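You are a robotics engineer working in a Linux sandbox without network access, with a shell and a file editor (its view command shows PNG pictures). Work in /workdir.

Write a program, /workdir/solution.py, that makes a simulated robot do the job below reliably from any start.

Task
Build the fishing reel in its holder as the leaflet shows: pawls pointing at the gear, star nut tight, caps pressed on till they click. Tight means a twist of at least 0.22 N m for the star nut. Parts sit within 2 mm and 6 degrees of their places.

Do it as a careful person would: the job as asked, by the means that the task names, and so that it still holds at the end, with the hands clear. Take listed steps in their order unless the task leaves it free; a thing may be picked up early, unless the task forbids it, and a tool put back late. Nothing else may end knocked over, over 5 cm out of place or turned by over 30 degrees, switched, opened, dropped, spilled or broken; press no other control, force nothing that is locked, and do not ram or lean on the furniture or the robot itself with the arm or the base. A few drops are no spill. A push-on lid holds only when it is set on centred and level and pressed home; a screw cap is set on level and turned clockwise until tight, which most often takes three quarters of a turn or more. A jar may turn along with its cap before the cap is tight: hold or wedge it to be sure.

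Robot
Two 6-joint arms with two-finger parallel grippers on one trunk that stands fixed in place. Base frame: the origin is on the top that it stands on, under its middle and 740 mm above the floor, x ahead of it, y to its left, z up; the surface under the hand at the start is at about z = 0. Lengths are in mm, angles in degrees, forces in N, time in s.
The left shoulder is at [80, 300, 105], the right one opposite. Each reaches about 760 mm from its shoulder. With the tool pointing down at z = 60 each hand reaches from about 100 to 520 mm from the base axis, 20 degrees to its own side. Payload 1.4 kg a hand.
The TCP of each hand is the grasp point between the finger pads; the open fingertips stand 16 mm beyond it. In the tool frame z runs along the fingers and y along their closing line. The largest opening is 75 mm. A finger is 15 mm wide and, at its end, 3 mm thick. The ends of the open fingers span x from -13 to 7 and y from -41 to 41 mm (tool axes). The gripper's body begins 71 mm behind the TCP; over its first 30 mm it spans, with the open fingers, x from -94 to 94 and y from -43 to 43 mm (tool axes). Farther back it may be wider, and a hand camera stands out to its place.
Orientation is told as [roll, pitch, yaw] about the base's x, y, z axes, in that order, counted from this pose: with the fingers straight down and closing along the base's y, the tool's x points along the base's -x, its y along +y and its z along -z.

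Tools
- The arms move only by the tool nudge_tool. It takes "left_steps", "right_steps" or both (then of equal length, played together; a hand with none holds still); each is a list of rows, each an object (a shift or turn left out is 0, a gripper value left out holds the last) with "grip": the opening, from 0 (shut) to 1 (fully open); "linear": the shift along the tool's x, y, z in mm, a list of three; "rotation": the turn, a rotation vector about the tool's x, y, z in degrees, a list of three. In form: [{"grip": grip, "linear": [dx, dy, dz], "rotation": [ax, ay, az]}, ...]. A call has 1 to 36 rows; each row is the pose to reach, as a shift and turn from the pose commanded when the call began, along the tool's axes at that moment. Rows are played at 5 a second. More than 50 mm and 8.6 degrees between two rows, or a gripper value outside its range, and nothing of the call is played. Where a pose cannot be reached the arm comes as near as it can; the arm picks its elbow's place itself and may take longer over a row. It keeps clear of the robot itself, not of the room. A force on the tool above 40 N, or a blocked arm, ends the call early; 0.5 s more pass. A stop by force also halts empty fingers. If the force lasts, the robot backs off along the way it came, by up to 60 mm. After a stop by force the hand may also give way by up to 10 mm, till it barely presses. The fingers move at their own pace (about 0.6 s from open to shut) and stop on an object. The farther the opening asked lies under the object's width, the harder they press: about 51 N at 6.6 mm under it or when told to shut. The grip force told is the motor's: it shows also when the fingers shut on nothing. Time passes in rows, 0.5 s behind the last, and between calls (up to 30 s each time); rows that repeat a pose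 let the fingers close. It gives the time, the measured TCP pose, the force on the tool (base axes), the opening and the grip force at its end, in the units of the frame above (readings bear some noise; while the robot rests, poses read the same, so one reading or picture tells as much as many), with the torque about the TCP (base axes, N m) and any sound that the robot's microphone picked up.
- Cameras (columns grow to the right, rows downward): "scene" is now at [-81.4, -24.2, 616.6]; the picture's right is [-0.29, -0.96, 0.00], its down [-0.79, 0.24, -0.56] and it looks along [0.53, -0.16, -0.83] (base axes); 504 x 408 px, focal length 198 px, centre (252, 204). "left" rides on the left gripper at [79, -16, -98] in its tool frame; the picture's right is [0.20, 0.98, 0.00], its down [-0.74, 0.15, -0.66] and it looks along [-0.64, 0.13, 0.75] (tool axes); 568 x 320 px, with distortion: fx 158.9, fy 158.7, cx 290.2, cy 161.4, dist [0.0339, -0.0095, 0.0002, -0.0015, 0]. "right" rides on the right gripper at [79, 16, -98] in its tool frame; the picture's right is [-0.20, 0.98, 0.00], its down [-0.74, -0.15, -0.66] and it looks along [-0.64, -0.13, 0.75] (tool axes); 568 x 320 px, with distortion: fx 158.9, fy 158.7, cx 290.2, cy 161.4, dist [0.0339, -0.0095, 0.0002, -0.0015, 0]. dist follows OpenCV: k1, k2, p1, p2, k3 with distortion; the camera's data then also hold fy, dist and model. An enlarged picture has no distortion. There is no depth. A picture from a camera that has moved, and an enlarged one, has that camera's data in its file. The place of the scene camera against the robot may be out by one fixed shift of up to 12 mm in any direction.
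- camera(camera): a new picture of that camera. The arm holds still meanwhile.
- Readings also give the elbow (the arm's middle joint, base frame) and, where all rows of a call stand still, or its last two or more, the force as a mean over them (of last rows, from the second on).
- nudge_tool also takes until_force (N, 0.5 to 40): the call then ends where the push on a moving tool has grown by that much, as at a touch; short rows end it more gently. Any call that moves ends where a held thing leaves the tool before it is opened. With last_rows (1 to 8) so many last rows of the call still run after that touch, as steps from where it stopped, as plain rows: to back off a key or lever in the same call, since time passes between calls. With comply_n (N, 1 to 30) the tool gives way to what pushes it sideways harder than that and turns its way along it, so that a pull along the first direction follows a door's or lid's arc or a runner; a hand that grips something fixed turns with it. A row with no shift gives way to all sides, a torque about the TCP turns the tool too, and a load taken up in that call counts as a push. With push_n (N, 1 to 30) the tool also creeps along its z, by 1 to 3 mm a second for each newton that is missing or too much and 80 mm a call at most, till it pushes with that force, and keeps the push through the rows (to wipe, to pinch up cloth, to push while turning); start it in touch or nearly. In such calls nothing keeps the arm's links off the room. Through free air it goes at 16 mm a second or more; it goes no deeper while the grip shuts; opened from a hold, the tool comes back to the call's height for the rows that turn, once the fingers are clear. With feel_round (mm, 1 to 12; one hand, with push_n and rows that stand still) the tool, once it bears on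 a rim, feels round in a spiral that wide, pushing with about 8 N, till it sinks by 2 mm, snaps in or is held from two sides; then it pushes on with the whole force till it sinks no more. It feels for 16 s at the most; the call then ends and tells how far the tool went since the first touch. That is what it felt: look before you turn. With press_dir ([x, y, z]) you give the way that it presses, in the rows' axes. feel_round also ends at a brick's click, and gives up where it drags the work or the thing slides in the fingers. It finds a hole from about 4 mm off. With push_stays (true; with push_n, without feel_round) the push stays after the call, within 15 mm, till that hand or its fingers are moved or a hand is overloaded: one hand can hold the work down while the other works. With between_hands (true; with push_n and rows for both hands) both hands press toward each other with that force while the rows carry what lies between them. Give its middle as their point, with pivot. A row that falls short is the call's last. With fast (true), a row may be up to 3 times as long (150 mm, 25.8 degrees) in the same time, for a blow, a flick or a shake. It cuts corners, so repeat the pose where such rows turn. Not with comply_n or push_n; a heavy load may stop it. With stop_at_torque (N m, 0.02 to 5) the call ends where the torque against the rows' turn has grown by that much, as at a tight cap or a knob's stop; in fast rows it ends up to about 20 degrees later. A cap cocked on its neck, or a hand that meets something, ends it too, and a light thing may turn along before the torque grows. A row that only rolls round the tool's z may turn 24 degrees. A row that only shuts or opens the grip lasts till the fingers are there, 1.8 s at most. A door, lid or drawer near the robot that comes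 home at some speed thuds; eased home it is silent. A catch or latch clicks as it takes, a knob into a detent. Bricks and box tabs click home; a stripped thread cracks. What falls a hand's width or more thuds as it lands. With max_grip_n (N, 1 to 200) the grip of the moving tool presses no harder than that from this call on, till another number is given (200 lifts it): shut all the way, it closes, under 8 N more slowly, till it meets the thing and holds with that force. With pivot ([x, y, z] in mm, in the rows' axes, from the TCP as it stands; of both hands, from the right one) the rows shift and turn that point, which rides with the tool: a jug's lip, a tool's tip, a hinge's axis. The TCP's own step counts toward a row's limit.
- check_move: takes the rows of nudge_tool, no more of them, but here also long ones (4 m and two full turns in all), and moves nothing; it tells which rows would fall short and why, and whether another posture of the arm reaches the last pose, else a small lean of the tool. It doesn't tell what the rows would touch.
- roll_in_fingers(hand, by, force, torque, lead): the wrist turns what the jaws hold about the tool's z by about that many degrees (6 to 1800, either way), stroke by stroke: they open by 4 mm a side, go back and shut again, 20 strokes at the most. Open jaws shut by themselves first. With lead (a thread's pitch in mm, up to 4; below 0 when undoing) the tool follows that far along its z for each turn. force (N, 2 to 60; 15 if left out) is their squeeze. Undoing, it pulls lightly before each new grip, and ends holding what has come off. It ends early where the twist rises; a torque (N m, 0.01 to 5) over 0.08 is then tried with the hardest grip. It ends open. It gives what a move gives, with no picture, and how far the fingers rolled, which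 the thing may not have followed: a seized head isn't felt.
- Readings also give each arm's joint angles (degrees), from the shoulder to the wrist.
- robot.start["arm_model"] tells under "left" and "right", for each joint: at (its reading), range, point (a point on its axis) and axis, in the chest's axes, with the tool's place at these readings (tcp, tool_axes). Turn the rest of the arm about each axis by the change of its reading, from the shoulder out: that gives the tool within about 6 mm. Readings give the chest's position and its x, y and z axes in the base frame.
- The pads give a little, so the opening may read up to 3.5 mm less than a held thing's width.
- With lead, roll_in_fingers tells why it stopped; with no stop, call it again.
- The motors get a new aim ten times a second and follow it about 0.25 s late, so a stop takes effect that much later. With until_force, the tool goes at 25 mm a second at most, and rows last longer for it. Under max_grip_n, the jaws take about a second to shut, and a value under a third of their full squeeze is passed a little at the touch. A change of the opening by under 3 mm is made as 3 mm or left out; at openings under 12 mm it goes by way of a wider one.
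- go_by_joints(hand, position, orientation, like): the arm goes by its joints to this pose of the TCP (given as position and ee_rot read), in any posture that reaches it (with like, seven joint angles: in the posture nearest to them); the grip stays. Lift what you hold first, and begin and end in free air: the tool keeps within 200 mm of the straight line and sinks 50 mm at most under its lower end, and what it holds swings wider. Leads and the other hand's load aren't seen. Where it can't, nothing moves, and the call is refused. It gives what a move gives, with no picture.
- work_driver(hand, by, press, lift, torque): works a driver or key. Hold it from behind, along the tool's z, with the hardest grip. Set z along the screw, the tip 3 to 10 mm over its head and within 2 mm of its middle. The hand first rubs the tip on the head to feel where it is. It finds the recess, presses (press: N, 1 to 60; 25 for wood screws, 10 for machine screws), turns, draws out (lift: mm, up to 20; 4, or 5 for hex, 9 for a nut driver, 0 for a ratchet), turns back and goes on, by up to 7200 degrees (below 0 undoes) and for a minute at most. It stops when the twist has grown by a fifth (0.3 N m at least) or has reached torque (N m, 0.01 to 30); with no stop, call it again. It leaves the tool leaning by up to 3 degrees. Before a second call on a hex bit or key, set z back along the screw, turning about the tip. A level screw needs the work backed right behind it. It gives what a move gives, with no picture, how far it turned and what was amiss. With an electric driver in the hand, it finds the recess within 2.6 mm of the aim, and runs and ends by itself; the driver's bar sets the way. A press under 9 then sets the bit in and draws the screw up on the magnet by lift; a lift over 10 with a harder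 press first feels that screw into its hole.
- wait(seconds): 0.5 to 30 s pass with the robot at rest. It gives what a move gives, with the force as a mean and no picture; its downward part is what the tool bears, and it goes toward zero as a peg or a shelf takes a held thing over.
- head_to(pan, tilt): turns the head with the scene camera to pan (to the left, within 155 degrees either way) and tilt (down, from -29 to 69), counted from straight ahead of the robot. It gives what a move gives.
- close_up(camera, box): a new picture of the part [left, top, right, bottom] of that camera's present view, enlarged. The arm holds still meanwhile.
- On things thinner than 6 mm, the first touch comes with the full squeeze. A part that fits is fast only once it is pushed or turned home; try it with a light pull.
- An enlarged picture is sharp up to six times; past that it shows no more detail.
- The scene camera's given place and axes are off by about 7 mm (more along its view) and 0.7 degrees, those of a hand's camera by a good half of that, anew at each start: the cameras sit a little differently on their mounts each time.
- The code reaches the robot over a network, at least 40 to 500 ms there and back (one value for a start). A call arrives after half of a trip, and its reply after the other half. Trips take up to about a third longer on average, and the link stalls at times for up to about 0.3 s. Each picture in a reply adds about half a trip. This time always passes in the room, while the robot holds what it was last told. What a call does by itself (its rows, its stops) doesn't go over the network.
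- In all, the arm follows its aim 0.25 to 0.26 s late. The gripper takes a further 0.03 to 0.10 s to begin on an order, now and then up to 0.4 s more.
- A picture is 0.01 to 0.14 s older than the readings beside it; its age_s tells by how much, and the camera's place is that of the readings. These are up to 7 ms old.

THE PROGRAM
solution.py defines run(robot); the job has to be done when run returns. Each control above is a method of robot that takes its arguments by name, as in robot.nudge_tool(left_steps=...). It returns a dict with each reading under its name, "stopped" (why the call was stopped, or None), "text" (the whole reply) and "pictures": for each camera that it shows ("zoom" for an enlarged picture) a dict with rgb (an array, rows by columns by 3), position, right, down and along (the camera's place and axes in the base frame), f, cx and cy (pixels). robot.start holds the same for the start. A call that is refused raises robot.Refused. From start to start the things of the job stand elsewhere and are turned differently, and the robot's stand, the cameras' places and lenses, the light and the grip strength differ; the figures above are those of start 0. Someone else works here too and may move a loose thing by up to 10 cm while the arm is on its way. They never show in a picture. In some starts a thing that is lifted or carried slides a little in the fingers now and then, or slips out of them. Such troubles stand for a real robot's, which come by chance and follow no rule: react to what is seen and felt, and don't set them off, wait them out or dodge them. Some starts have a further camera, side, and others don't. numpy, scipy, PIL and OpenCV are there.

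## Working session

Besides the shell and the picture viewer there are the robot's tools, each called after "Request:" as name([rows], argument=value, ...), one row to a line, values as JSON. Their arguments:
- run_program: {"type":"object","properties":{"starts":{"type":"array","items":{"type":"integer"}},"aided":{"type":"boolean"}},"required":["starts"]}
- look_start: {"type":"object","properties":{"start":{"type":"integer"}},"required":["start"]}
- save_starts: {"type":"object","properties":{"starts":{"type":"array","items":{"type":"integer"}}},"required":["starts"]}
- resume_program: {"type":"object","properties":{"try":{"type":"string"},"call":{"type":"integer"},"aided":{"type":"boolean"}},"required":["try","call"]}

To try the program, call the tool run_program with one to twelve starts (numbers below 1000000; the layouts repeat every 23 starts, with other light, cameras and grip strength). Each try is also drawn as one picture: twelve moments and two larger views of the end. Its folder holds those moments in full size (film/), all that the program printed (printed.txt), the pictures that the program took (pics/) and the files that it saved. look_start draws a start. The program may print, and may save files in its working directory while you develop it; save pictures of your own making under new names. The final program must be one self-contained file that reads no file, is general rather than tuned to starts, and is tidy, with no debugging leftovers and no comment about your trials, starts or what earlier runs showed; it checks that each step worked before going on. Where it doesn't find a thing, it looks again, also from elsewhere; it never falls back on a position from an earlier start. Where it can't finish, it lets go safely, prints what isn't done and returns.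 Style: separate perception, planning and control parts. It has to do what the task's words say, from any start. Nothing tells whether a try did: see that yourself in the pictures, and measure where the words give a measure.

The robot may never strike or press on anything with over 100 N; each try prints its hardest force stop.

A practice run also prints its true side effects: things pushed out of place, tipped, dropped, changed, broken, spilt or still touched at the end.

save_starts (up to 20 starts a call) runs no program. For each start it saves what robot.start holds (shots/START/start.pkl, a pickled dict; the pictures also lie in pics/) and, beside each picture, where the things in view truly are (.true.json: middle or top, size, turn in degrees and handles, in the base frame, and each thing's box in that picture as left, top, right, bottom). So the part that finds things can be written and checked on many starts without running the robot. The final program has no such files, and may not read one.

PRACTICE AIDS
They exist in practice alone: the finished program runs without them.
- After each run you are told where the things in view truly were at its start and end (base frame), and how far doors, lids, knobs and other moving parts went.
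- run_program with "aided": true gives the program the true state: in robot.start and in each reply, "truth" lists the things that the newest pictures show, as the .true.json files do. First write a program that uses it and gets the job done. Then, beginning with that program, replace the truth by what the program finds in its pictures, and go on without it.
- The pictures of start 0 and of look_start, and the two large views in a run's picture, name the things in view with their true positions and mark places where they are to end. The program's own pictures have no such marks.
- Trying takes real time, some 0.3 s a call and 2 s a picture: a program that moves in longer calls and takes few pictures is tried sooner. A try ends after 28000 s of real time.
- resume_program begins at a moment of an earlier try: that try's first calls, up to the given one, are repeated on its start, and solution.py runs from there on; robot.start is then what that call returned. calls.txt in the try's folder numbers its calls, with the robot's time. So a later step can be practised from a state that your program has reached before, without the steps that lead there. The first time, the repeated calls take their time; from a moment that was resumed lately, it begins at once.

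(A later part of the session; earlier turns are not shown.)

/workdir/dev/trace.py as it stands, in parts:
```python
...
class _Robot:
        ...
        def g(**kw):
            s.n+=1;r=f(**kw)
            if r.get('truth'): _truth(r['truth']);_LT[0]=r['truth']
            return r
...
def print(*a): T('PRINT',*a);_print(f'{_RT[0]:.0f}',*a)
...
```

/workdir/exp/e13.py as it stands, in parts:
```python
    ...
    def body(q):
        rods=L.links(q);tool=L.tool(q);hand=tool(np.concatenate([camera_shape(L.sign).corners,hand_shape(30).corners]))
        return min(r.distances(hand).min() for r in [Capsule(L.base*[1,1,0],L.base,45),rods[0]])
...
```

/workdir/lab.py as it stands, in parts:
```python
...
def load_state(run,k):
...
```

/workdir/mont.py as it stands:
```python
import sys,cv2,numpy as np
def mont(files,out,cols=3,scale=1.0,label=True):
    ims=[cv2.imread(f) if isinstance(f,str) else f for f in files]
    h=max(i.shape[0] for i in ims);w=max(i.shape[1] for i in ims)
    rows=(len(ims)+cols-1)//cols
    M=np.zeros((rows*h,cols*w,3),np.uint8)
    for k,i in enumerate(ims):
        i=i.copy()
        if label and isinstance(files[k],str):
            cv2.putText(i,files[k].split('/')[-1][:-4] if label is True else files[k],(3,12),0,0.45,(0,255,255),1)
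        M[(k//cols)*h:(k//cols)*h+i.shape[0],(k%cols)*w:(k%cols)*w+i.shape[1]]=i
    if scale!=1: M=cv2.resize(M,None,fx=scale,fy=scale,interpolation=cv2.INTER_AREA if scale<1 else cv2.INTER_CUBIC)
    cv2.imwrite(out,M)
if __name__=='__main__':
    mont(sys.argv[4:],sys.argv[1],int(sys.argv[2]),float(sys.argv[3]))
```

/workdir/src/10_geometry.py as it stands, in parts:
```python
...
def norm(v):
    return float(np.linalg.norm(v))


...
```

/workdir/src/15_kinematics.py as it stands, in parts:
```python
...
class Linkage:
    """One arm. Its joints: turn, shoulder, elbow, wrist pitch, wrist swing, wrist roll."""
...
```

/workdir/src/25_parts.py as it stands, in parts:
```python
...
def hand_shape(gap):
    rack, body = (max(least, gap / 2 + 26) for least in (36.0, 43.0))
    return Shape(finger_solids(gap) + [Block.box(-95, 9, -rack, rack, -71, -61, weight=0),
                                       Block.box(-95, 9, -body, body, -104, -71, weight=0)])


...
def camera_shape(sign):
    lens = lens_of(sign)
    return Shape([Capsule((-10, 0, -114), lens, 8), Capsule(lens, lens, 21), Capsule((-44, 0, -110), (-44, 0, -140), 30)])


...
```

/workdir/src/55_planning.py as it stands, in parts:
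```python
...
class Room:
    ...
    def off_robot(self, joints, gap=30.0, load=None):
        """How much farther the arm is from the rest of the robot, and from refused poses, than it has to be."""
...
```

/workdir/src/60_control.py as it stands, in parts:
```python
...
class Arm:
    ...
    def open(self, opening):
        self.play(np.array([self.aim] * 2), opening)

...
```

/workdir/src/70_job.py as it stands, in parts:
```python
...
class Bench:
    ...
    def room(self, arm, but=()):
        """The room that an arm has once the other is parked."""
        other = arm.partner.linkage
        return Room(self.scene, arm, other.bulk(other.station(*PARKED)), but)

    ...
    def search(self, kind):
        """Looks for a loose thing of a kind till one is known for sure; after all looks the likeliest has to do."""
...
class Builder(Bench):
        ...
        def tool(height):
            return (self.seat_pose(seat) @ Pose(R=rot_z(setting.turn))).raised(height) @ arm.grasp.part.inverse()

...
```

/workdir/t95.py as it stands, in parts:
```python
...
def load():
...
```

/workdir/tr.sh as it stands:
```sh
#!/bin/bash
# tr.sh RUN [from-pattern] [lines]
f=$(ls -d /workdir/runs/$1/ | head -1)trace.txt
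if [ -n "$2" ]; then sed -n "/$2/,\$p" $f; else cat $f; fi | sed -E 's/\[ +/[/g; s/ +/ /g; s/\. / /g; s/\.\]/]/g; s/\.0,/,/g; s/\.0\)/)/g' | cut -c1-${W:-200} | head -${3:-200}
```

```bash
cd /workdir && grep -c "as far as the arm" runs/0[23]*/trace.txt | grep -v ":0" | tr '\n' ' '; echo; grep -h "as far as the arm" runs/03[0-8]*/trace.txt | sed -E 's/ +/ /g; s/hand out of reach, approached as far as the arm can//' | cut -c1-190 | head -40;  W=190 ./tr.sh 040_start76 | grep -v "TRUTH\|scene\|round\|follow" | head -28 | tail -18
```

```text
runs/022_start24/trace.txt:5 runs/024_start3/trace.txt:2 runs/024_start6/trace.txt:1 runs/025_start8/trace.txt:2 runs/027_start0/trace.txt:12 runs/027_start15/trace.txt:1 runs/027_start17/trace.txt:1 runs/027_start2/trace.txt:2 runs/027_start4/trace.txt:3 runs/030_start13/trace.txt:2 runs/030_start16/trace.txt:9 runs/030_start20/trace.txt:1 runs/030_start21/trace.txt:2 runs/031_start15/trace.txt:2 runs/031_start6/trace.txt:1 runs/031_start7/trace.txt:1 runs/032_start46/trace.txt:1 runs/032_start53/trace.txt:19 runs/032_start55/trace.txt:4 runs/032_start59/trace.txt:21 runs/032_start61/trace.txt:1 runs/034_start53/trace.txt:3 runs/036_start59/trace.txt:1 runs/038_start76/trace.txt:84 runs/038_start78/trace.txt:4 runs/038_start84/trace.txt:4 runs/038_start85/trace.txt:45 runs/039_start49/trace.txt:32 runs/039_start53/trace.txt:22 runs/039_start59/trace.txt:12 runs/039_start76/trace.txt:25 
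 833.4 TEXT left : row 26 (row 26: the arm would meet the robot's body; short by 12.0 mm and 0.0 degrees)
 941.9 TEXT left : row 12 (row 12: the arm would meet the robot's body; short by 12.0 mm and 7.0 degrees)
1119.8 TEXT left : row 1 (row 1: the arm would meet the robot's body; short by 5.0 mm and 0.0 degrees)
1122.2 TEXT left : row 2 (row 2: the arm would meet the robot's body; short by 5.0 mm and 0.0 degrees)
1124.7 TEXT left : row 2 (row 2: the arm would meet the robot's body; short by 6.0 mm and 1.0 degrees)
1127.0 TEXT left : row 1 (row 1: the arm would meet the robot's body; short by 8.0 mm and 1.0 degrees)
1592.3 TEXT left : row 10 (row 10: the arm would meet the robot's body; short by 6.0 mm and 5.0 degrees)
1601.9 TEXT left : row 14 (row 14: the arm would meet the robot's body; short by 2.0 mm and 3.0 degrees)
1612.4 TEXT left : row 14 (row 14: the arm would meet the robot's body; short by 6.0 mm and 7.0 degrees)
1759.7 TEXT left : row 3 (row 3: the arm would meet the robot's body; short by 9.0 mm and 1.0 degrees)
1773.3 TEXT left : row 16 (row 16: the arm would meet the robot's body; short by 6.0 mm and 6.0 degrees)
 212.2 TEXT right : row 4 (row 4: the arm would meet the robot's body; short by 4.0 mm and 0.0 degrees)
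 183.6 TEXT right : row 1 (row 1: the arm would meet the robot's body; short by 10.0 mm and 1.0 degrees)
 185.7 TEXT right : row 1 (row 1: the arm would meet the robot's body; short by 9.0 mm and 1.0 degrees)
 148.7 TEXT right : row 7 (row 7: the arm would meet the robot's body; short by 9.0 mm and 6.0 degrees)
 319.3 TEXT right : row 18 (row 18: the arm would meet the robot's body; short by 15.0 mm and 0.0 degrees)
 631.7 TEXT left : row 1 (row 1: joint 4 at its end (1 is at the shoulder); short by 5.0 mm and 0.0 degrees)
 251.5 TEXT right : row 30 (row 30: the arm would meet the robot's body; short by 8.0 mm and 2.0 degrees)
 268.7 TEXT right : row 10 (row 10: the arm would meet the robot's body; short by 4.0 mm and 3.0 degrees)
1584.1 TEXT left : row 19 (row 19: the arm would meet the robot's body; short by 6.0 mm and 1.0 degrees)
1588.9 TEXT left : row 1 (row 1: the arm would meet the robot's body; short by 5.0 mm and 4.0 degrees)
1591.1 TEXT left : row 1 (row 1: the arm would meet the robot's body; short by 9.0 mm and 4.0 degrees)
1593.4 TEXT left : row 1 (row 1: the arm would meet the robot's body; short by 7.0 mm and 4.0 degrees)
1595.7 TEXT left : row 1 (row 1: the arm would meet the robot's body; short by 7.0 mm and 4.0 degrees)
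1598.6 TEXT left : row 4 (row 4: the arm would meet the robot's body; short by 3.0 mm and 6.0 degrees)
1613.5 TEXT left : row 33 (row 33: the arm would meet the robot's body; short by 9.0 mm and 3.0 degrees)
1628.2 TEXT left : row 29 (row 29: the arm would meet the robot's body; short by 16.0 mm and 5.0 degrees)
1642.5 TEXT left : row 31 (row 31: the arm would meet the robot's body; short by 8.0 mm and 0.0 degrees)
1654.4 TEXT left : row 7 (row 7: the arm would meet the robot's body; short by 7.0 mm and 4.0 degrees)
1666.9 TEXT left : row 34 (row 34: the arm would meet the other arm; short by 5.0 mm and 2.0 degrees)
1682.2 TEXT left : row 26 (row 26: the arm would meet the robot's body; short by 12.0 mm and 2.0 degrees)
1692.0 TEXT left : row 21 (row 21: the arm would meet the robot's body; short by 23.0 mm and 5.0 degrees)
1710.5 TEXT left : row 28 (row 28: the arm would meet the robot's body; short by 5.0 mm and 2.0 degrees)
1722.6 TEXT left : row 21 (row 21: the arm would meet the robot's body; short by 6.0 mm and 7.0 degrees)
1742.4 TEXT left : row 9 (row 9: the arm would meet the robot's body; short by 23.0 mm and 3.0 degrees)
1762.8 TEXT left : row 35 (row 35: the arm would meet the other arm; short by 8.0 mm and 0.0 degrees)
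1778.7 TEXT left : row 29 (row 29: the arm would meet the robot's body; short by 7.0 mm and 1.0 degrees)
1789.3 TEXT left : row 6 (row 6: the arm would meet the robot's body; short by 9.0 mm and 3.0 degrees)
1337.9 TEXT left : row 34 (row 34: the arm would meet the robot's body; short by 3.0 mm and 0.0 degrees)
1362.7 TEXT left : row 2 (row 2: the arm would meet the robot's body; short by 6.0 mm and 0.0 degrees)
 55.0 travel right [[22, -516, 217], [85, -190, 88]]
 95.3 TEXT right hand out of reach, approached as far as the arm can: row 3 (row 3: the arm would meet the robot's body; short by 6.0 mm and 0.0 degrees)
 95.3 slide [-0.4 1.1 -25.2] miss [-0.5 -1.7 11.7] 0.60 F [0.4 0.3 0.4] tip z 58.11
 96.3 TEXT right hand out of reach, approached as far as the arm can: row 2 (row 2: the arm would meet the robot's body; short by 4.0 mm and 0.0 degrees)
 96.3 slide [0.4 1.6 -23.7] miss [-0.5 -1.5 23 ] 0.70 F [-0.6 -0.1 0.7] tip z 57.36
 97.7 TEXT right hand out of reach, approached as far as the arm can: row 4 (row 4: the arm would meet the robot's body; short by 5.0 mm and 0.0 degrees)
 97.7 slide [0.4 1.4 -35 ] miss [-1.4 -2.6 34.8] 1.40 F [-0.5 -0.9 1 ] tip z 57.05
 99.3 TEXT right hand out of reach, approached as far as the arm can: row 5 (row 5: the arm would meet the robot's body; short by 4.0 mm and 0.0 degrees)
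 99.3 slide [1.2 2.3 -43.7] miss [-1.4 -3.6 45 ] 1.90 F [-0.4 0.2 0.4] tip z 58.16
 101.3 TEXT right hand out of reach, approached as far as the arm can: row 7 (row 7: the arm would meet the robot's body; short by 6.0 mm and 0.0 degrees)
 101.3 slide [1.1 3.1 -51.9] miss [-2.6 -4 52 ] 2.40 F [0.5 -1.4 1 ] tip z 58.09
 101.3 PRINT right [84.4 -191.3 0 ] -47 -8 h 5 True read [92.3, -200.3, 75.8] [58.1 -16.7 133.3 75.5 2 26.6] want [57.9 -13.9 143.1 60.5 2 26.5] F [0.5, -1.4, 1.0]
 102.3 TEXT right hand out of reach, approached as far as the arm can: row 2 (row 2: joint 4 at its end (1 is at the shoulder); short by 19.0 mm and 0.0 degrees)
 102.3 slide [0 0 50] miss [0.4 -0.9 -2.1] 1.20 F [0 -0.7 -1.4] tip z 105.80
 102.3 travel right [[84, -193, 122], [1, -611, 220]]
 108.9 travel left [[93, -172, 87]]
 120.9 slide [-0.1 2 -25.8] miss [-0.3 -0.8 1.5] 0.00 F [-0.1 -0.1 1.5] tip z 48.03
 121.9 TEXT left hand out of reach, approached as far as the arm can: row 2 (row 2: the arm would meet the robot's body; short by 7.0 mm and 0.0 degrees)
```

```bash
cd /workdir && cat > t104.py <<'E'
from lab import *
np.set_printoptions(precision=0)
for f in sorted(glob.glob('runs/039*/foot.pkl')):
    print(f);n=0;prev=False
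    for o in pickle.load(open(f,'rb')):
        L=Linkage(o['side']);a,b=L.tool(o['q']),L.tool(o['read']);n+=1
        tx=[l for l in o.get('text','').split('\n') if 'stopped' in l or 'far as' in l]
        bad=bool(tx) or norm(b.p-a.p)>8
        if bad and not prev and norm(b.p-a.p)<200: print(n,o['side'],o['p'][:2],'way',int(o['way']),'lean',int(o['lean']),'h',o['h'],'miss',b.p-a.p,'tip',b((0,0,16)),'n',o.get('n'),o.get('check','')[5:75],'|',re.sub('.*arm can','',' '.join(tx))[:80])
        prev=bad and o['h']!=3
E
python3 t104.py | head -70
```

```text
runs/039_start49/foot.pkl
7 left [105. 184.] way 72 lean -17 h 21 miss [ -1.   1. -10.] tip [105. 193.  16.] n 20  row is in reach | 
10 left [100. 173.] way 84 lean -25 h 21 miss [ 3. -1. -8.] tip [103. 179.  20.] n 4  row is in reach | 
13 left [107. 180.] way -34 lean -24 h 21 miss [  0.  -0. -10.] tip [121. 192.  20.] n 3  row is in reach | 
16 left [ 91. 174.] way 67 lean -16 h 21 miss [ 1. -1. -9.] tip [ 96. 183.  17.] n 28  row is in reach | 
19 left [104. 171.] way -44 lean -16 h 21 miss [  1.  -2. -10.] tip [119. 181.  17.] n 36  row is in reach | 
22 left [105. 176.] way 37 lean 7 h 21 miss [-0.  1. -8.] tip [112. 189.  13.] n 29  row is in reach | 
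26 left [ 89. 176.] way 60 lean -14 h 12 miss [ 0. -0. -9.] tip [ 94. 186.   8.] n 2  row is in reach | 
38 left [103. 179.] way 107 lean -31 h 12 miss [2. 0. 5.] tip [104. 182.  24.] n 2 hand would fall short: row 1, 2 (row 1: the arm would meet the robot's | : row 1 (row 1: the arm would meet the robot's body; short by 9.0 mm and 0.0 deg
40 left [101. 190.] way 52 lean -24 h 21 miss [ 3. -0.  8.] tip [107. 199.  38.] n 16  row is in reach | 
43 left [ 110. -182.] way 96 lean -16 h 21 miss [-5. -3. 11.] tip [ 112. -173.   32.] n 27 hand would fall short: row 14 (row 14: joint 4 at its end (1 is at the | 
46 left [  75. -175.] way -24 lean 39 h 21 miss [-4.  3.  6.] tip [  82. -164.   23.] n 26  row is in reach | 
51 left [  92. -171.] way 49 lean 17 h 3 miss [0. 6. 8.] tip [ 106. -150.   10.] n 4  row is in reach | 
84 left [ 107. -186.] way 33 lean 39 h 3 miss [3. 1. 9.] tip [ 126. -175.    9.] n 4 hand would fall short: row 2, 3, 4 (row 2: the arm would meet the robo | : row 2 (row 2: the arm would meet the robot's body; short by 6.0 mm and 0.0 deg
92 right [107. 174.] way -88 lean -19 h 21 miss [ -3.  -3. -10.] tip [105. 180.   9.] n 5  row is in reach | 
94 right [107. 174.] way -88 lean -19 h 3 miss [-5. -2.  6.] tip [103. 182.   8.] n 4  row is in reach | 
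95 right [ 85. 170.] way -94 lean -27 h 21 miss [ 8.  1. -9.] tip [ 94. 181.  10.] n 4  hand would fall short: row 3, 4 (row 3: the arm would meet the robot' | : row 3 (row 3: the arm would meet the robot's body; short by 5.0 mm and 2.0 deg
98 right [ 95. 185.] way -100 lean -17 h 21 miss [  3.  -7. -10.] tip [ 99. 188.  10.] n 5  row is in reach | 
100 right [ 95. 185.] way -100 lean -17 h 3 miss [ 2. -7.  7.] tip [ 98. 188.   9.] n 4  row is in reach | 
101 right [ 94. 190.] way -104 lean -20 h 21 miss [  8.  -1. -10.] tip [103. 199.  10.] n 4  row is in reach | 
103 right [ 94. 190.] way -104 lean -20 h 3 miss [ 5. -1.  7.] tip [100. 199.   9.] n 4  row is in reach | 
104 right [108. 184.] way -96 lean -25 h 21 miss [ -3.   2. -11.] tip [105. 196.   8.] n 4  row is in reach | 
107 right [ 89. 180.] way -105 lean -14 h 21 miss [ 13.   8. -10.] tip [104. 199.  11.] n 5  row is in reach | 
110 right [102. 170.] way -104 lean 4 h 21 miss [ -2.  14. -11.] tip [103. 197.  11.] n 6  hand would fall short: row 5, 6 (row 5: the arm would meet the robot' | : row 5 (row 5: the arm would meet the robot's body; short by 3.0 mm and 2.0 deg
113 right [107. 172.] way -90 lean -1 h 21 miss [ -7.  12. -11.] tip [102. 195.   9.] n 5  row is in reach | 
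116 right [ 90. 188.] way -109 lean -17 h 21 miss [ 13.  -2. -11.] tip [104. 197.  10.] n 6  row is in reach | 
119 right [ 91. 186.] way -97 lean -28 h 21 miss [ 13.  -1. -13.] tip [104. 195.   7.] n 5  row is in reach | 
122 right [ 98. 180.] way -96 lean -19 h 21 miss [  6.   5. -11.] tip [105. 195.   9.] n 5  row is in reach | 
124 right [ 98. 180.] way -96 lean -19 h 3 miss [5. 5. 5.] tip [104. 195.   7.] n 4  row is in reach | 
125 right [  64. -171.] way -18 lean -25 h 21 miss [-10.  -6.   7.] tip [  58. -169.   29.] n 34  row is in reach | stopped in row 34 (right hand): the force on the tool passed its limit at 46 N (
132 right [  99. -181.] way -1 lean -30 h 21 miss [ -3. -12.  19.] tip [ 101. -187.   41.] n 27  row is in reach | 
135 right [ 106. -182.] way 46 lean -21 h 21 miss [ 4. -2. 11.] tip [ 116. -171.   35.] n 16  row is in reach | 
140 right [ 107. -179.] way -17 lean -21 h 3 miss [-1. -2. 14.] tip [ 110. -175.   17.] n 5  row is in reach | 
143 right [  92. -179.] way -38 lean -3 h 3 miss [ 0. -2. 14.] tip [  98. -173.   17.] n 4  row is in reach | 
145 right [  70. -187.] way -20 lean -31 h 12 miss [-1. -5.  7.] tip [  73. -185.   19.] n 4  row is in reach | 
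147 right [  87. -181.] way 24 lean -23 h 21 miss [-18.  -2.  -8.] tip [  72. -171.   15.] n 9  row is in reach | 
150 right [ 106. -186.] way 9 lean -22 h 21 miss [-17.  -9.  -7.] tip [  93. -186.   16.] n 6  row is in reach | 
153 right [ 103. -183.] way -2 lean -16 h 21 miss [-22. -12.  -9.] tip [  84. -189.   14.] n 5  hand would fall short: row 1 (row 1: the arm would meet the robot's b | : row 1 (row 1: the arm would meet the robot's body; short by 3.0 mm and 1.0 deg
156 right [  94. -175.] way -44 lean -17 h 21 miss [-20. -16. -11.] tip [  79. -189.   10.] n 10  hand would fall short: row 1, 2 (row 1: the arm would meet the robot' | : row 1 (row 1: the arm would meet the robot's body; short by 25.0 mm and 3.0 de
159 right [  63. -172.] way -56 lean -14 h 21 miss [ 12. -21. -12.] tip [  79. -189.    9.] n 10  hand would fall short: row 1, 2, 8, 9, 10 (row 1: the arm would meet  | : row 1 (row 1: the arm would meet the robot's body; short by 30.0 mm and 3.0 de
162 right [  99. -176.] way -41 lean 6 h 21 miss [-1. -1. -7.] tip [ 104. -168.   16.] n 21  row is in reach | stopped in row 21 (right hand): the force on the tool passed its limit at 40 N (
runs/039_start53/foot.pkl
6 left [ 78. 174.] way 36 lean 4 h 3 miss [-1. -0.  8.] tip [ 71. 162.  12.] n 4 hand would fall short: row 1, 2, 3, 4 (row 1: the arm would meet the r | : row 1 (row 1: the arm would meet the robot's body; short by 4.0 mm and 0.0 deg
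26 left [ 65. 170.] way -44 lean -11 h 12 miss [-1.  1. 10.] tip [ 53. 161.  21.] n 4 hand would fall short: row 1 (row 1: the arm would meet the robot's bo | : row 1 (row 1: the arm would meet the robot's body; short by 4.0 mm and 0.0 deg
28 left [ 87. 171.] way -58 lean 2 h 21 miss [-3. -1. 18.] tip [ 75. 157.  40.] n 7  row is in reach | 
31 left [102. 175.] way -91 lean -25 h 21 miss [-1.  1. 25.] tip [ 90. 166.  45.] n 9  row is in reach | 
34 left [ 74. 175.] way -84 lean 25 h 21 miss [11. -2. 89.] tip [ 91. 164. 114.] n 15 hand would fall short: row 1, 2, 3, 4, 5, 6 (row 1: joint 4 at its end | : row 1 (row 1: joint 4 at its end (1 is at the shoulder); short by 29.0 mm and 
37 left [ 91. 172.] way 13 lean -23 h 21 miss [20. 42.  2.] tip [105. 208.  22.] n 33 hand would fall short: row 32, 33 (row 32: the arm would meet the robo | : row 32 (row 32: the arm would meet the robot's body; short by 5.0 mm and 1.0 d
40 left [ 72. 187.] way 6 lean -27 h 21 miss [41. 29.  2.] tip [106. 210.  22.] n 5  row is in reach | stopped in row 3 (left hand): the force on the tool passed its limit at 42 N (th
47 right [ 79. 179.] way 27 lean 37 h 21 miss [ -2. -13.  18.] tip [ 76. 168.  44.] n 4  row is in reach | 
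50 right [ 94. 170.] way -58 lean 41 h 21 miss [ -1. -12.  15.] tip [ 95. 159.  41.] n 24  row is in reach | 
53 right [ 65. 181.] way 11 lean 34 h 21 miss [ 22. -35.  30.] tip [ 98. 143.  57.] n 3  row is in reach | 
59 right [ 63. 176.] way 29 lean 40 h 21 miss [ 25. -70. 133.] tip [101. 101. 159.] n 3  row is in reach | 
runs/039_start59/foot.pkl
24 left [ 99. 175.] way 87 lean -11 h 3 miss [-0.  1.  3.] tip [105. 172.   4.] n 2 hand would fall short: row 1, 2 (row 1: the arm would meet the robot's | : row 1 (row 1: the arm would meet the robot's body; short by 4.0 mm and 0.0 deg
61 left [ 108. -176.] way 95 lean -19 h 21 miss [-0.  1. -8.] tip [ 111. -182.   12.] n 3  row is in reach | 
70 left [ 104. -175.] way -41 lean 31 h 21 miss [-11.  -2.  25.] tip [ 100. -178.   48.] n 31 hand would fall short: row 7, 8, 9, 10 (row 7: the arm would meet the  | : row 7 (row 7: the arm would meet the robot's body; short by 3.0 mm and 6.0 deg
73 left [  96. -174.] way 107 lean -8 h 21 miss [ -1.  -0. -12.] tip [  99. -183.    9.] n 2  row is in reach | 
76 left [ 106. -181.] way 107 lean -2 h 21 miss [ -8.   6. -13.] tip [ 103. -183.    8.] n 4  row is in reach | 
79 left [ 104. -190.] way -48 lean 37 h 21 miss [  0.   1. -12.] tip [ 106. -196.   14.] n 34  row is in reach | 
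82 left [ 105. -170.] way -73 lean 36 h 21 miss [ -3.  -6. -12.] tip [ 103. -182.   12.] n 7  row is in reach | 
91 right [ 98. 171.] way 51 lean 27 h 3 miss [-1. -1.  5.] tip [100. 178.  11.] n 4  hand would fall short: row 3, 4 (row 3: the arm would meet the robot' | : row 2 (row 2: the arm would meet the robot's body; short by 3.0 mm and 0.0 deg
122 right [ 89. 179.] way 31 lean 43 h 21 miss [-1. -6. -7.] tip [ 91. 180.  17.] n 3  row is in reach | 
125 right [ 100. -173.] way -5 lean -16 h 21 miss [  8.  46. 118.] tip [ 113. -122.  141.] n 25  hand would fall short: row 19 (row 19: joint 4 at its end (1 is at th | : row 19 (row 19: joint 4 at its end (1 is at the shoulder); short by 12.0 mm an
runs/039_start76/foot.pkl
46 left [ 105. -175.] way 91 lean -16 h 21 miss [  1.   1. -11.] tip [  97. -183.   13.] n 3  row is in reach | 
49 left [ 109. -178.] way -69 lean 46 h 21 miss [-13.   4.  -9.] tip [  92. -182.   15.] n 1  row is in reach | 
52 left [ 104. -180.] way 95 lean -20 h 21 miss [ -9.  16. -10.] tip [  85. -171.   15.] n 31  row is in reach | 
55 left [ 105. -175.] way 92 lean -22 h 21 miss [ -9.  12. -11.] tip [  86. -170.   14.] n 6  row is in reach | 
58 left [ 110. -185.] way 90 lean -15 h 21 miss [-14.  20. -11.] tip [  86. -172.   14.] n 6  row is in reach | 
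```

```bash
cd /workdir && cat src/20_solids.py | sed -n '1,400p' | grep -n "def \|^class " ; sed -n '/^def hand_shape/,$p' src/25_parts.py; grep -n -B3 "^def hand_shape" src/25_parts.py
```

```text
10:def shares(n):
14:def round_directions(n, over=360.0, start=0.0):
19:def span_in_slab(start, step, low, high):
26:def span_in_circle(start, step, radius):
35:class Lathe:
41:    def __init__(self, wall, bore=(), rings=(), at=(0, 0), rounded=0.0, weight=1.0):
49:    def edges(self, eye, spacing):
74:    def hides(self, points, rays):
83:    def pieces(self):
88:    def distances(self, points):
93:    def cloud(self, spacing):
103:class Block:
106:    def __init__(self, bottom, top, weight=1.0, show="top sides bottom"):
122:    def prism(polygon, z0, z1, **options):
126:    def box(x0, x1, y0, y1, z0, z1, **options):
129:    def edges(self, eye, spacing):
132:    def hides(self, points, rays):
139:    def pieces(self):
142:    def distances(self, points):
145:    def cloud(self, spacing):
153:class Bar(Block):
156:    def __init__(self, x0, x1, y0, y1, z0, z1, rounded, weight=1.0):
161:    def edges(self, eye, spacing):
173:class Capsule:
178:    def __init__(self, a, b, radius):
181:    def hides(self, points, rays):
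186:    def distances(self, points):
190:    def pieces(self):
194:    def cloud(self, spacing):
199:class Lines:
202:    def __init__(self, path, closed=False, weight=1.0):
207:    def edges(self, eye, spacing):
210:    def hides(self, points, rays):
213:    def pieces(self):
216:    def distances(self, points):
219:    def cloud(self, spacing):
223:def line_samples(lines, spacing, weight):
231:class Placed:
236:    def __init__(self, shape, pose):
239:    def edges(self, eye, spacing):
243:    def hides(self, points, rays):
247:    def pieces(self):
250:    def distances(self, points):
253:    def cloud(self, spacing):
257:class Shape:
263:    def __init__(self, solids, marks=None):
272:    def cloud(self):
276:    def distances(self, points):
280:    def edges(self, eye, spacing):
286:    def hides(self, points, eye):
def hand_shape(gap):
    rack, body = (max(least, gap / 2 + 26) for least in (36.0, 43.0))
    return Shape(finger_solids(gap) + [Block.box(-95, 9, -rack, rack, -71, -61, weight=0),
                                       Block.box(-95, 9, -body, body, -104, -71, weight=0)])


def lens_of(sign):
    return 84, -17 * sign, -103


@functools.lru_cache(maxsize=2)
def camera_shape(sign):
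    lens = lens_of(sign)
    return Shape([Capsule((-10, 0, -114), lens, 8), Capsule(lens, lens, 21), Capsule((-44, 0, -110), (-44, 0, -140), 30)])


@functools.lru_cache(maxsize=32)
def hand_points(sign, gap):
    return np.concatenate([hand_shape(gap).cloud[::19], hand_shape(gap).corners[-16:], camera_shape(sign).cloud[::2]])


def feet_shape():
    """The mast's foot and the plates that the arms stand on."""
    solids = [Lathe([(50, 0), (50, 40), (44, 40), (44, 58), (31, 58), (31, 105)], rings=[(50, 0, 1)])]
    for side in (-300, 300):
        solids += [Block.box(25, 95, side - 100, side + 100, 0, 0.5, show="top")]
        solids += [Lathe([], at=(x, side + y), rings=[(3, 0, 1.5)]) for x in (40, 80) for y in (-90, -50, 50, 90)]
    return Shape(solids)


def leaflet_shape():
    board = [[(-210, y - 2, z), (210, y - 2, z), (210, y, z), (-210, y, z)] for y, z in ((-94.5, 0), (LEAFLET_TOP, 265))]
    stand = [[(-210, y0, z), (210, y0, z), (210, y1, z), (-210, y1, z)] for y0, y1, z in ((-94, 96, 0), (2, 4, 170))]
    rim = [board[0][0], board[0][1], board[1][1], board[1][0]]
    return Shape([Block(*board, weight=0), Block(*stand, weight=0), Lines(np.array(rim) - [0, 0.2, 0], True)])


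FEET = feet_shape()
MAST = Shape([Capsule((0, 0, 105), (-160, 0, 560), 20)] + [Capsule((60, y, 30), (60, y, 105), 42) for y in (-300, 300)])
HEAD = Shape([Capsule((-125, -50, 600), (-125, 50, 600), 55)])


class Kind:
    """A kind of thing. It looks the same after a turn by its period (0: it is round)."""

    def __init__(self, name, shape, paint, period=0.0, count=1, weight=0.0):
        self.name, self.shape, self.paint = name, shape, paint
        self.period, self.count, self.weight = period, count, weight
        self.upright = self

    def yaws(self, step):
        return np.arange(0, self.period, self.period / math.ceil(self.period / step)) if self.period else [0.0]


class Tipped(Kind):
    """A kind as it is on the table when it is turned about its axis and then tipped toward x by an angle.

    The origin is under the place on its axis where it is best taken.
    """

    def __init__(self, kind, angle, period=360.0, turn=0.0, place=None, shape=None):
        shape, axes = shape or kind.shape, rot_y(angle) @ rot_z(turn)
        corners = shape.corners @ axes.T
        origin = (place or shape.height / 2) * axes[0, 2], (corners[:, 1].min() + corners[:, 1].max()) / 2, corners[:, 2].min()
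        self.inner = Pose(-np.array(origin), axes)
        super().__init__("tipped " + kind.name, Shape([Placed(shape, self.inner)]), kind.paint, period)
        self.upright, self.angle, self.turn, self.place = kind, angle, turn, place

    def raised_by(self, angle):
        return Tipped(self.upright, self.angle - angle, 360.0, self.turn, self.place)


LEAFLET = Kind("leaflet", leaflet_shape(), "paper", 360)
HOLDER = Kind("holder", holder_shape(), "wood", 360)
PLATE = Kind("back plate", plate_shape(), "black", 360, weight=3.0)
PAWL = Kind("pawl", pawl_shape(), "steel", 360, 2)
GEAR = Kind("gear", gear_shape(), "brass", 22.5)
BEARING = Kind("bearing", bush(12, 8, 0.6, 6.5, 7.5, 0.4, (8.1, 10.33)), "sealed", count=2)
SPOOL = Kind("spool", spool_shape(), "red", 180, weight=1.5)
REST = Kind("washer rest", rest_shape(), "wood", 180)
WASHER = Kind("cork washer", washer_shape(), "wood")
REST_WITH_WASHER = Kind("cork washer on its rest", Shape(REST.shape.solids + washer_shape(REST_TOP).solids), "wood", 180)
PRESSURE_PLATE = Kind("pressure plate", bush(17.15, 8, 0.5, 6.4, 7.4, 0.4), "steel")
SLEEVE = Kind("sleeve", bush(10, 12, 0.45, 6.4, 7.4), "black")
NUT = Kind("star nut", nut_shape(), "brass", 60)
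SPINDLE_CAP = Kind("spindle cap", cap_shape(9.5, 5.1), "red")
HANDLE = Kind("handle", bush(9, 25, 0.4, 4.35, 5.65), "ivory", count=2)
HANDLE_CAP = Kind("handle cap", cap_shape(8, 4.2), "blue", count=2)
GUARD = Kind("line guard", guard_shape(), "steel", 180)
LARGE_KINDS = {HOLDER: 85, PLATE: 60, SPOOL: 54}
SMALL_KINDS = (PAWL, GEAR, BEARING, REST_WITH_WASHER, PRESSURE_PLATE, SLEEVE, NUT, SPINDLE_CAP, HANDLE, HANDLE_CAP, GUARD)
LYING_PAWL = Tipped(PAWL, 90, 180, turn=180, shape=bush(7.4, 9, 0.3, 3.27, 3.83))
LYING_GUARD, UPENDED_GUARD = Tipped(GUARD, 92, turn=90, place=36.6), Tipped(GUARD, 180, 180, turn=90, place=8.0)
LYING_ROUNDS = (*(Tipped(kind, 90, 180) for kind in (BEARING, SLEEVE, HANDLE)), Tipped(SPINDLE_CAP, 90), Tipped(HANDLE_CAP, 90))
UPENDED_CAPS = Tipped(SPINDLE_CAP, 180, 0), Tipped(HANDLE_CAP, 180, 0)
FALLEN_KINDS = (WASHER, LYING_GUARD, UPENDED_GUARD, LYING_PAWL, *LYING_ROUNDS, *UPENDED_CAPS)
SHELVES = {HOLDER: HOLDER_TOP, PLATE: 5.5, SPOOL: 23.65}


def lies_of(kind):
    """All the ways that a part may stand or lie."""
    return [kind.upright] + [other for other in FALLEN_KINDS if other.upright is kind.upright is not other]
119-
120-
121-@functools.lru_cache(maxsize=64)
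122:def hand_shape(gap):
```

```bash
cd /workdir && cat > t105.py <<'E'
from lab import *
np.set_printoptions(precision=0)
b=load_state('038_start76',11);D=[]
def boxd(P,h=50):
    P=P*[1,1,1];P[:,1]=np.abs(P[:,1]);q=np.abs(P-[60,300,0])-[35,100,h];return (np.linalg.norm(np.maximum(q,0),axis=1)+np.minimum(q.max(1),0)).min()
for f in glob.glob('runs/*/body.pkl'):
    for o in pickle.load(open(f,'rb')):
        arm=b.arms[o['side']=='right'];room=getattr(arm,'rm',None) or b.room(arm);arm.rm=room;L=arm.linkage
        m=re.search(r"\(row (\d+): (.*?); short by ([\d.]+)",o['text']);k=int(m[1])-1 if m else 36
        for i in range(max(k-3,0),min(k+1,36)):
            if i==k and 'meet' not in m[2]: continue
            q=o['path'][i];t=L.tool(q);P=t(np.concatenate([hand_shape(75).cloud,camera_shape(L.sign).cloud]))
            D.append((i==k,room.off_robot(q,75),P.astype('f4'),float(m[3]) if i==k else 0,o['side'],q))
pickle.dump(D,open('v/body.pkl','wb'))
for h in (20,35,45,50,55,60,70):
    d=np.array([boxd(x[2],h) for x in D]);F=np.array([x[0] for x in D]);A=np.array([x[1] for x in D])
    print(h,'pass min',np.sort(d[~F])[[0,3,10,30]],'fail w/ apart>20:',(F&(A>20)).sum(),np.percentile(d[F&(A>20)],[5,25,50,60,70,80,90]))
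E
python3 t105.py
```

```text
20 pass min [10. 12. 15. 18.] fail w/ apart>20: 18 [11. 23. 31. 35. 36. 48. 74.]
35 pass min [ 0.  5.  8. 11.] fail w/ apart>20: 18 [ 3. 13. 19. 21. 22. 34. 70.]
45 pass min [0. 2. 3. 7.] fail w/ apart>20: 18 [-0.  7. 11. 15. 19. 25. 69.]
50 pass min [-0.  1.  3.  6.] fail w/ apart>20: 18 [-0.  3.  7. 12. 17. 23. 68.]
55 pass min [-5. -0.  1.  4.] fail w/ apart>20: 18 [-2.  1.  6.  8. 15. 21. 68.]
60 pass min [-10.  -3.  -0.   2.] fail w/ apart>20: 18 [-3. -1.  3.  6. 12. 20. 67.]
70 pass min [-13. -10.  -7.  -5.] fail w/ apart>20: 18 [-6. -3. -0.  3.  8. 19. 64.]
```

```bash
cd /workdir && cat > t106.py <<'E'
from lab import *
np.set_printoptions(precision=0)
D=pickle.load(open('v/body.pkl','rb'));b=load_state('038_start76',11)
rooms={a.side:b.room(a) for a in b.arms}
def loc(P):
    P=P.copy();P[:,1]=np.abs(P[:,1]);P=np.abs(P-[60,300,0]);return P[(P<[90,150,120]).all(1)]
ps=[loc(x[2]) for x in D if not x[0]];fs=[loc(x[2]) for x in D if x[0] and x[1]>15];bs=[]
for f in sorted(glob.glob('runs/039*/foot.pkl')):
    for o in pickle.load(open(f,'rb')):
        L=Linkage(o['side']);t=L.tool(o['read']);g=re.search(o['side']+r'_finger_gap: ([\d.]+)',o.get('text',''))
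        if not g: continue
        P=loc(t(np.concatenate([hand_shape(round(float(g[1]))).cloud,camera_shape(L.sign).cloud])))
        if re.search("far as.*robot's body",o['text']) and rooms[o['side']].off_robot(o['read'])>15: bs.append(P)
        ps.append(P)
ps,fs,bs=([p for p in X if len(p)] for X in(ps,fs,bs));print(len(ps),len(fs),len(bs))
def mk(X): return np.concatenate(X),np.cumsum([0]+[len(p) for p in X[:-1]])
X=[mk(x) for x in(ps,fs,bs)]
def dist(x,k):
    P,i=X[k];q=P-(np.array(x[:3])-x[3]);return np.minimum.reduceat(np.linalg.norm(np.maximum(q,0),axis=1)+np.minimum(q.max(1),0)-x[3],i)
def cost(x): return np.minimum(np.maximum(-dist(x,0),0),8).sum()+np.minimum(np.maximum(dist(x,1)+2,0),8).sum()+np.minimum(np.maximum(dist(x,2),0),8).sum()
R=sorted((cost(x),x) for x in itertools.product((35,39,43,47),(100,104,108,112),(45,50,55,60,65),(0,10,20,30)))
for c,x in R[:6]: print(int(c),x,np.sort(dist(x,0))[[0,3,10,20]],np.sort(dist(x,1)),np.sort(dist(x,2)))
E
python3 t106.py
```

```text
2642 26 14
265 (35, 100, 60, 0) [-10.  -5.  -2.  -1.] [-4. -4. -3. -2. -2. -2. -1. -1. -0.  2.  2.  2.  3.  4.  5.  7.  7.  9. 10. 13. 18. 20. 21. 34. 66. 77.] [-0.  2.  3.  3.  3.  5.  6.  8. 10. 10. 11. 14. 15. 19.]
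270 (35, 100, 55, 0) [-6. -5. -1. -0.] [-3. -3. -2. -1.  0.  0.  1.  1.  2.  2.  3.  4.  4.  7.  8.  8. 10. 10. 11. 15. 18. 23. 24. 36. 66. 81.] [-0.  2.  4.  4.  4.  7.  8. 10. 11. 11. 12. 14. 15. 20.]
283 (35, 104, 60, 10) [-10.  -7.  -4.  -1.] [-4. -4. -3. -2. -1. -1. -1. -1. -0.  1.  2.  3.  3.  4.  4.  6.  6.  7.  9. 13. 17. 21. 22. 35. 67. 80.] [-1.  3.  3.  3.  3.  5.  5.  8. 10. 11. 11. 11. 12. 18.]
290 (35, 100, 60, 10) [-10.  -4.  -0.   1.] [-3. -2. -1.  1.  2.  2.  2.  2.  2.  3.  3.  5.  7.  8.  8.  8.  8. 10. 12. 16. 21. 24. 25. 38. 70. 82.] [ 2.  5.  6.  6.  6.  9.  9. 12. 14. 14. 15. 15. 15. 22.]
292 (35, 100, 50, 0) [-6. -5. -1. -0.] [-2.  0.  0.  0.  1.  2.  3.  3.  5.  5.  6.  7.  7.  7.  9. 10. 11. 14. 15. 17. 18. 26. 28. 37. 66. 85.] [-0.  2.  5.  5.  5.  8. 10. 11. 12. 13. 14. 14. 15. 22.]
303 (35, 112, 60, 20) [-12. -10.  -4.  -1.] [-4. -3. -3. -3. -2. -2. -2. -1.  0.  0.  2.  2.  4.  4.  5.  5.  6.  7.  7.  9. 15. 20. 23. 31. 66. 81.] [-2.  1.  2.  5.  5.  5.  5.  5.  6.  6.  6. 12. 12. 13.]
```

```bash
cd /workdir && cat ed.py mk_all.sh; ls dev; cat dev/mock.py 2>/dev/null | head -80; sed -n 95,119p src/25_parts.py; sed -n 139,150p src/20_solids.py
```

```text
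def sub(f,a,b,n=1):
    f=f if '/' in f else __import__('glob').glob(f'/workdir/src/{f}*')[0]
    s=open(f).read();assert a in s,(f,a);open(f,'w').write(s.replace(a,b) if n==0 else s.replace(a,b,n))
def between(f,a,b,new):
    "replace from a up to (not including) b"
    f=f if '/' in f else __import__('glob').glob(f'/workdir/src/{f}*')[0]
    s=open(f).read();i=s.index(a);j=s.index(b,i+1) if b else len(s);open(f,'w').write(s[:i]+new+s[j:])
#!/bin/bash
export OMP_NUM_THREADS=1 OPENBLAS_NUM_THREADS=1
echo "$@" | tr ' ' '\n' | xargs -P2 -n1 python3 mock.py > v/mock_all.txt 2>&1
base0.py
kin0.py
old_parts.py
resume.py
trace.py
x0.py
    rings = [(17, z + 3, 1), (17, z, 0.5), (6.6, z + 3, 1.5), (6.6, z, 0.7)]
    return Shape([Lathe([(17, z), (17, z + 3)], [(6.6, z), (6.6, z + 3)], rings)])


def cap_shape(radius, bore):
    rings = [(radius, 0, 1), (bore + 1.1, 0, 0.7), (bore, 1.1, 1.5)]
    return Shape([Lathe([(radius, 0), (radius, 13)], [(bore + 1.1, 0), (bore, 1.1), (bore, 8)], rings, rounded=radius / 2)])


def rest_shape():
    return Shape([Block.box(-30, 30, -25, 25, 0, 5), Block.box(-6.8, 6.8, -25, 25, 5, REST_TOP)])


def finger_solids(gap):
    """Both fingers in the tool's frame: wedges with a flat side toward the camera."""
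    levels = [(FINGERTIP, -6.2, 6.4, 2.5), (-12.2, -26.2, 7.2, 7.05), (-25, -38, 7.35, 12.3), (-37, -58, 7.5, 17.2),
              (-50, -94, 7.7, 22.5), (-58, -94, 7.8, 25.5)]
    solids = []
    for sign in (-1, 1):
        rings = [[(x, sign * (gap / 2 + y), z) for x, y in ((far, 0), (near, 0), (near, thick), (far, thick))]
                 for z, far, near, thick in levels]
        solids += [Block(a, b, weight=0) for a, b in zip(rings, rings[1:])]
        solids += [Lines([ring[2] for ring in rings[4::-1]] + [rings[0][1]] + [ring[0] for ring in rings[:3]])]
    return solids

    def pieces(self):
        return [np.concatenate([self.bottom, self.top])]

    def distances(self, points):
        return (points @ self.normals.T - self.limits).max(1)

    def cloud(self, spacing):
        middle, found = np.tile(self.top.mean(0), (len(self.top), 1)), []
        for start, end in ((self.bottom, self.top), (self.top, middle)):
            for ring in np.linspace(start, end, 1 + math.ceil(np.abs(end - start).max() / spacing))[1:]:
                found += [np.linspace(a, b, 1 + math.ceil(norm(b - a) / spacing))[1:] for a, b in zip(ring, np.roll(ring, 1, 0))]
        return found
```

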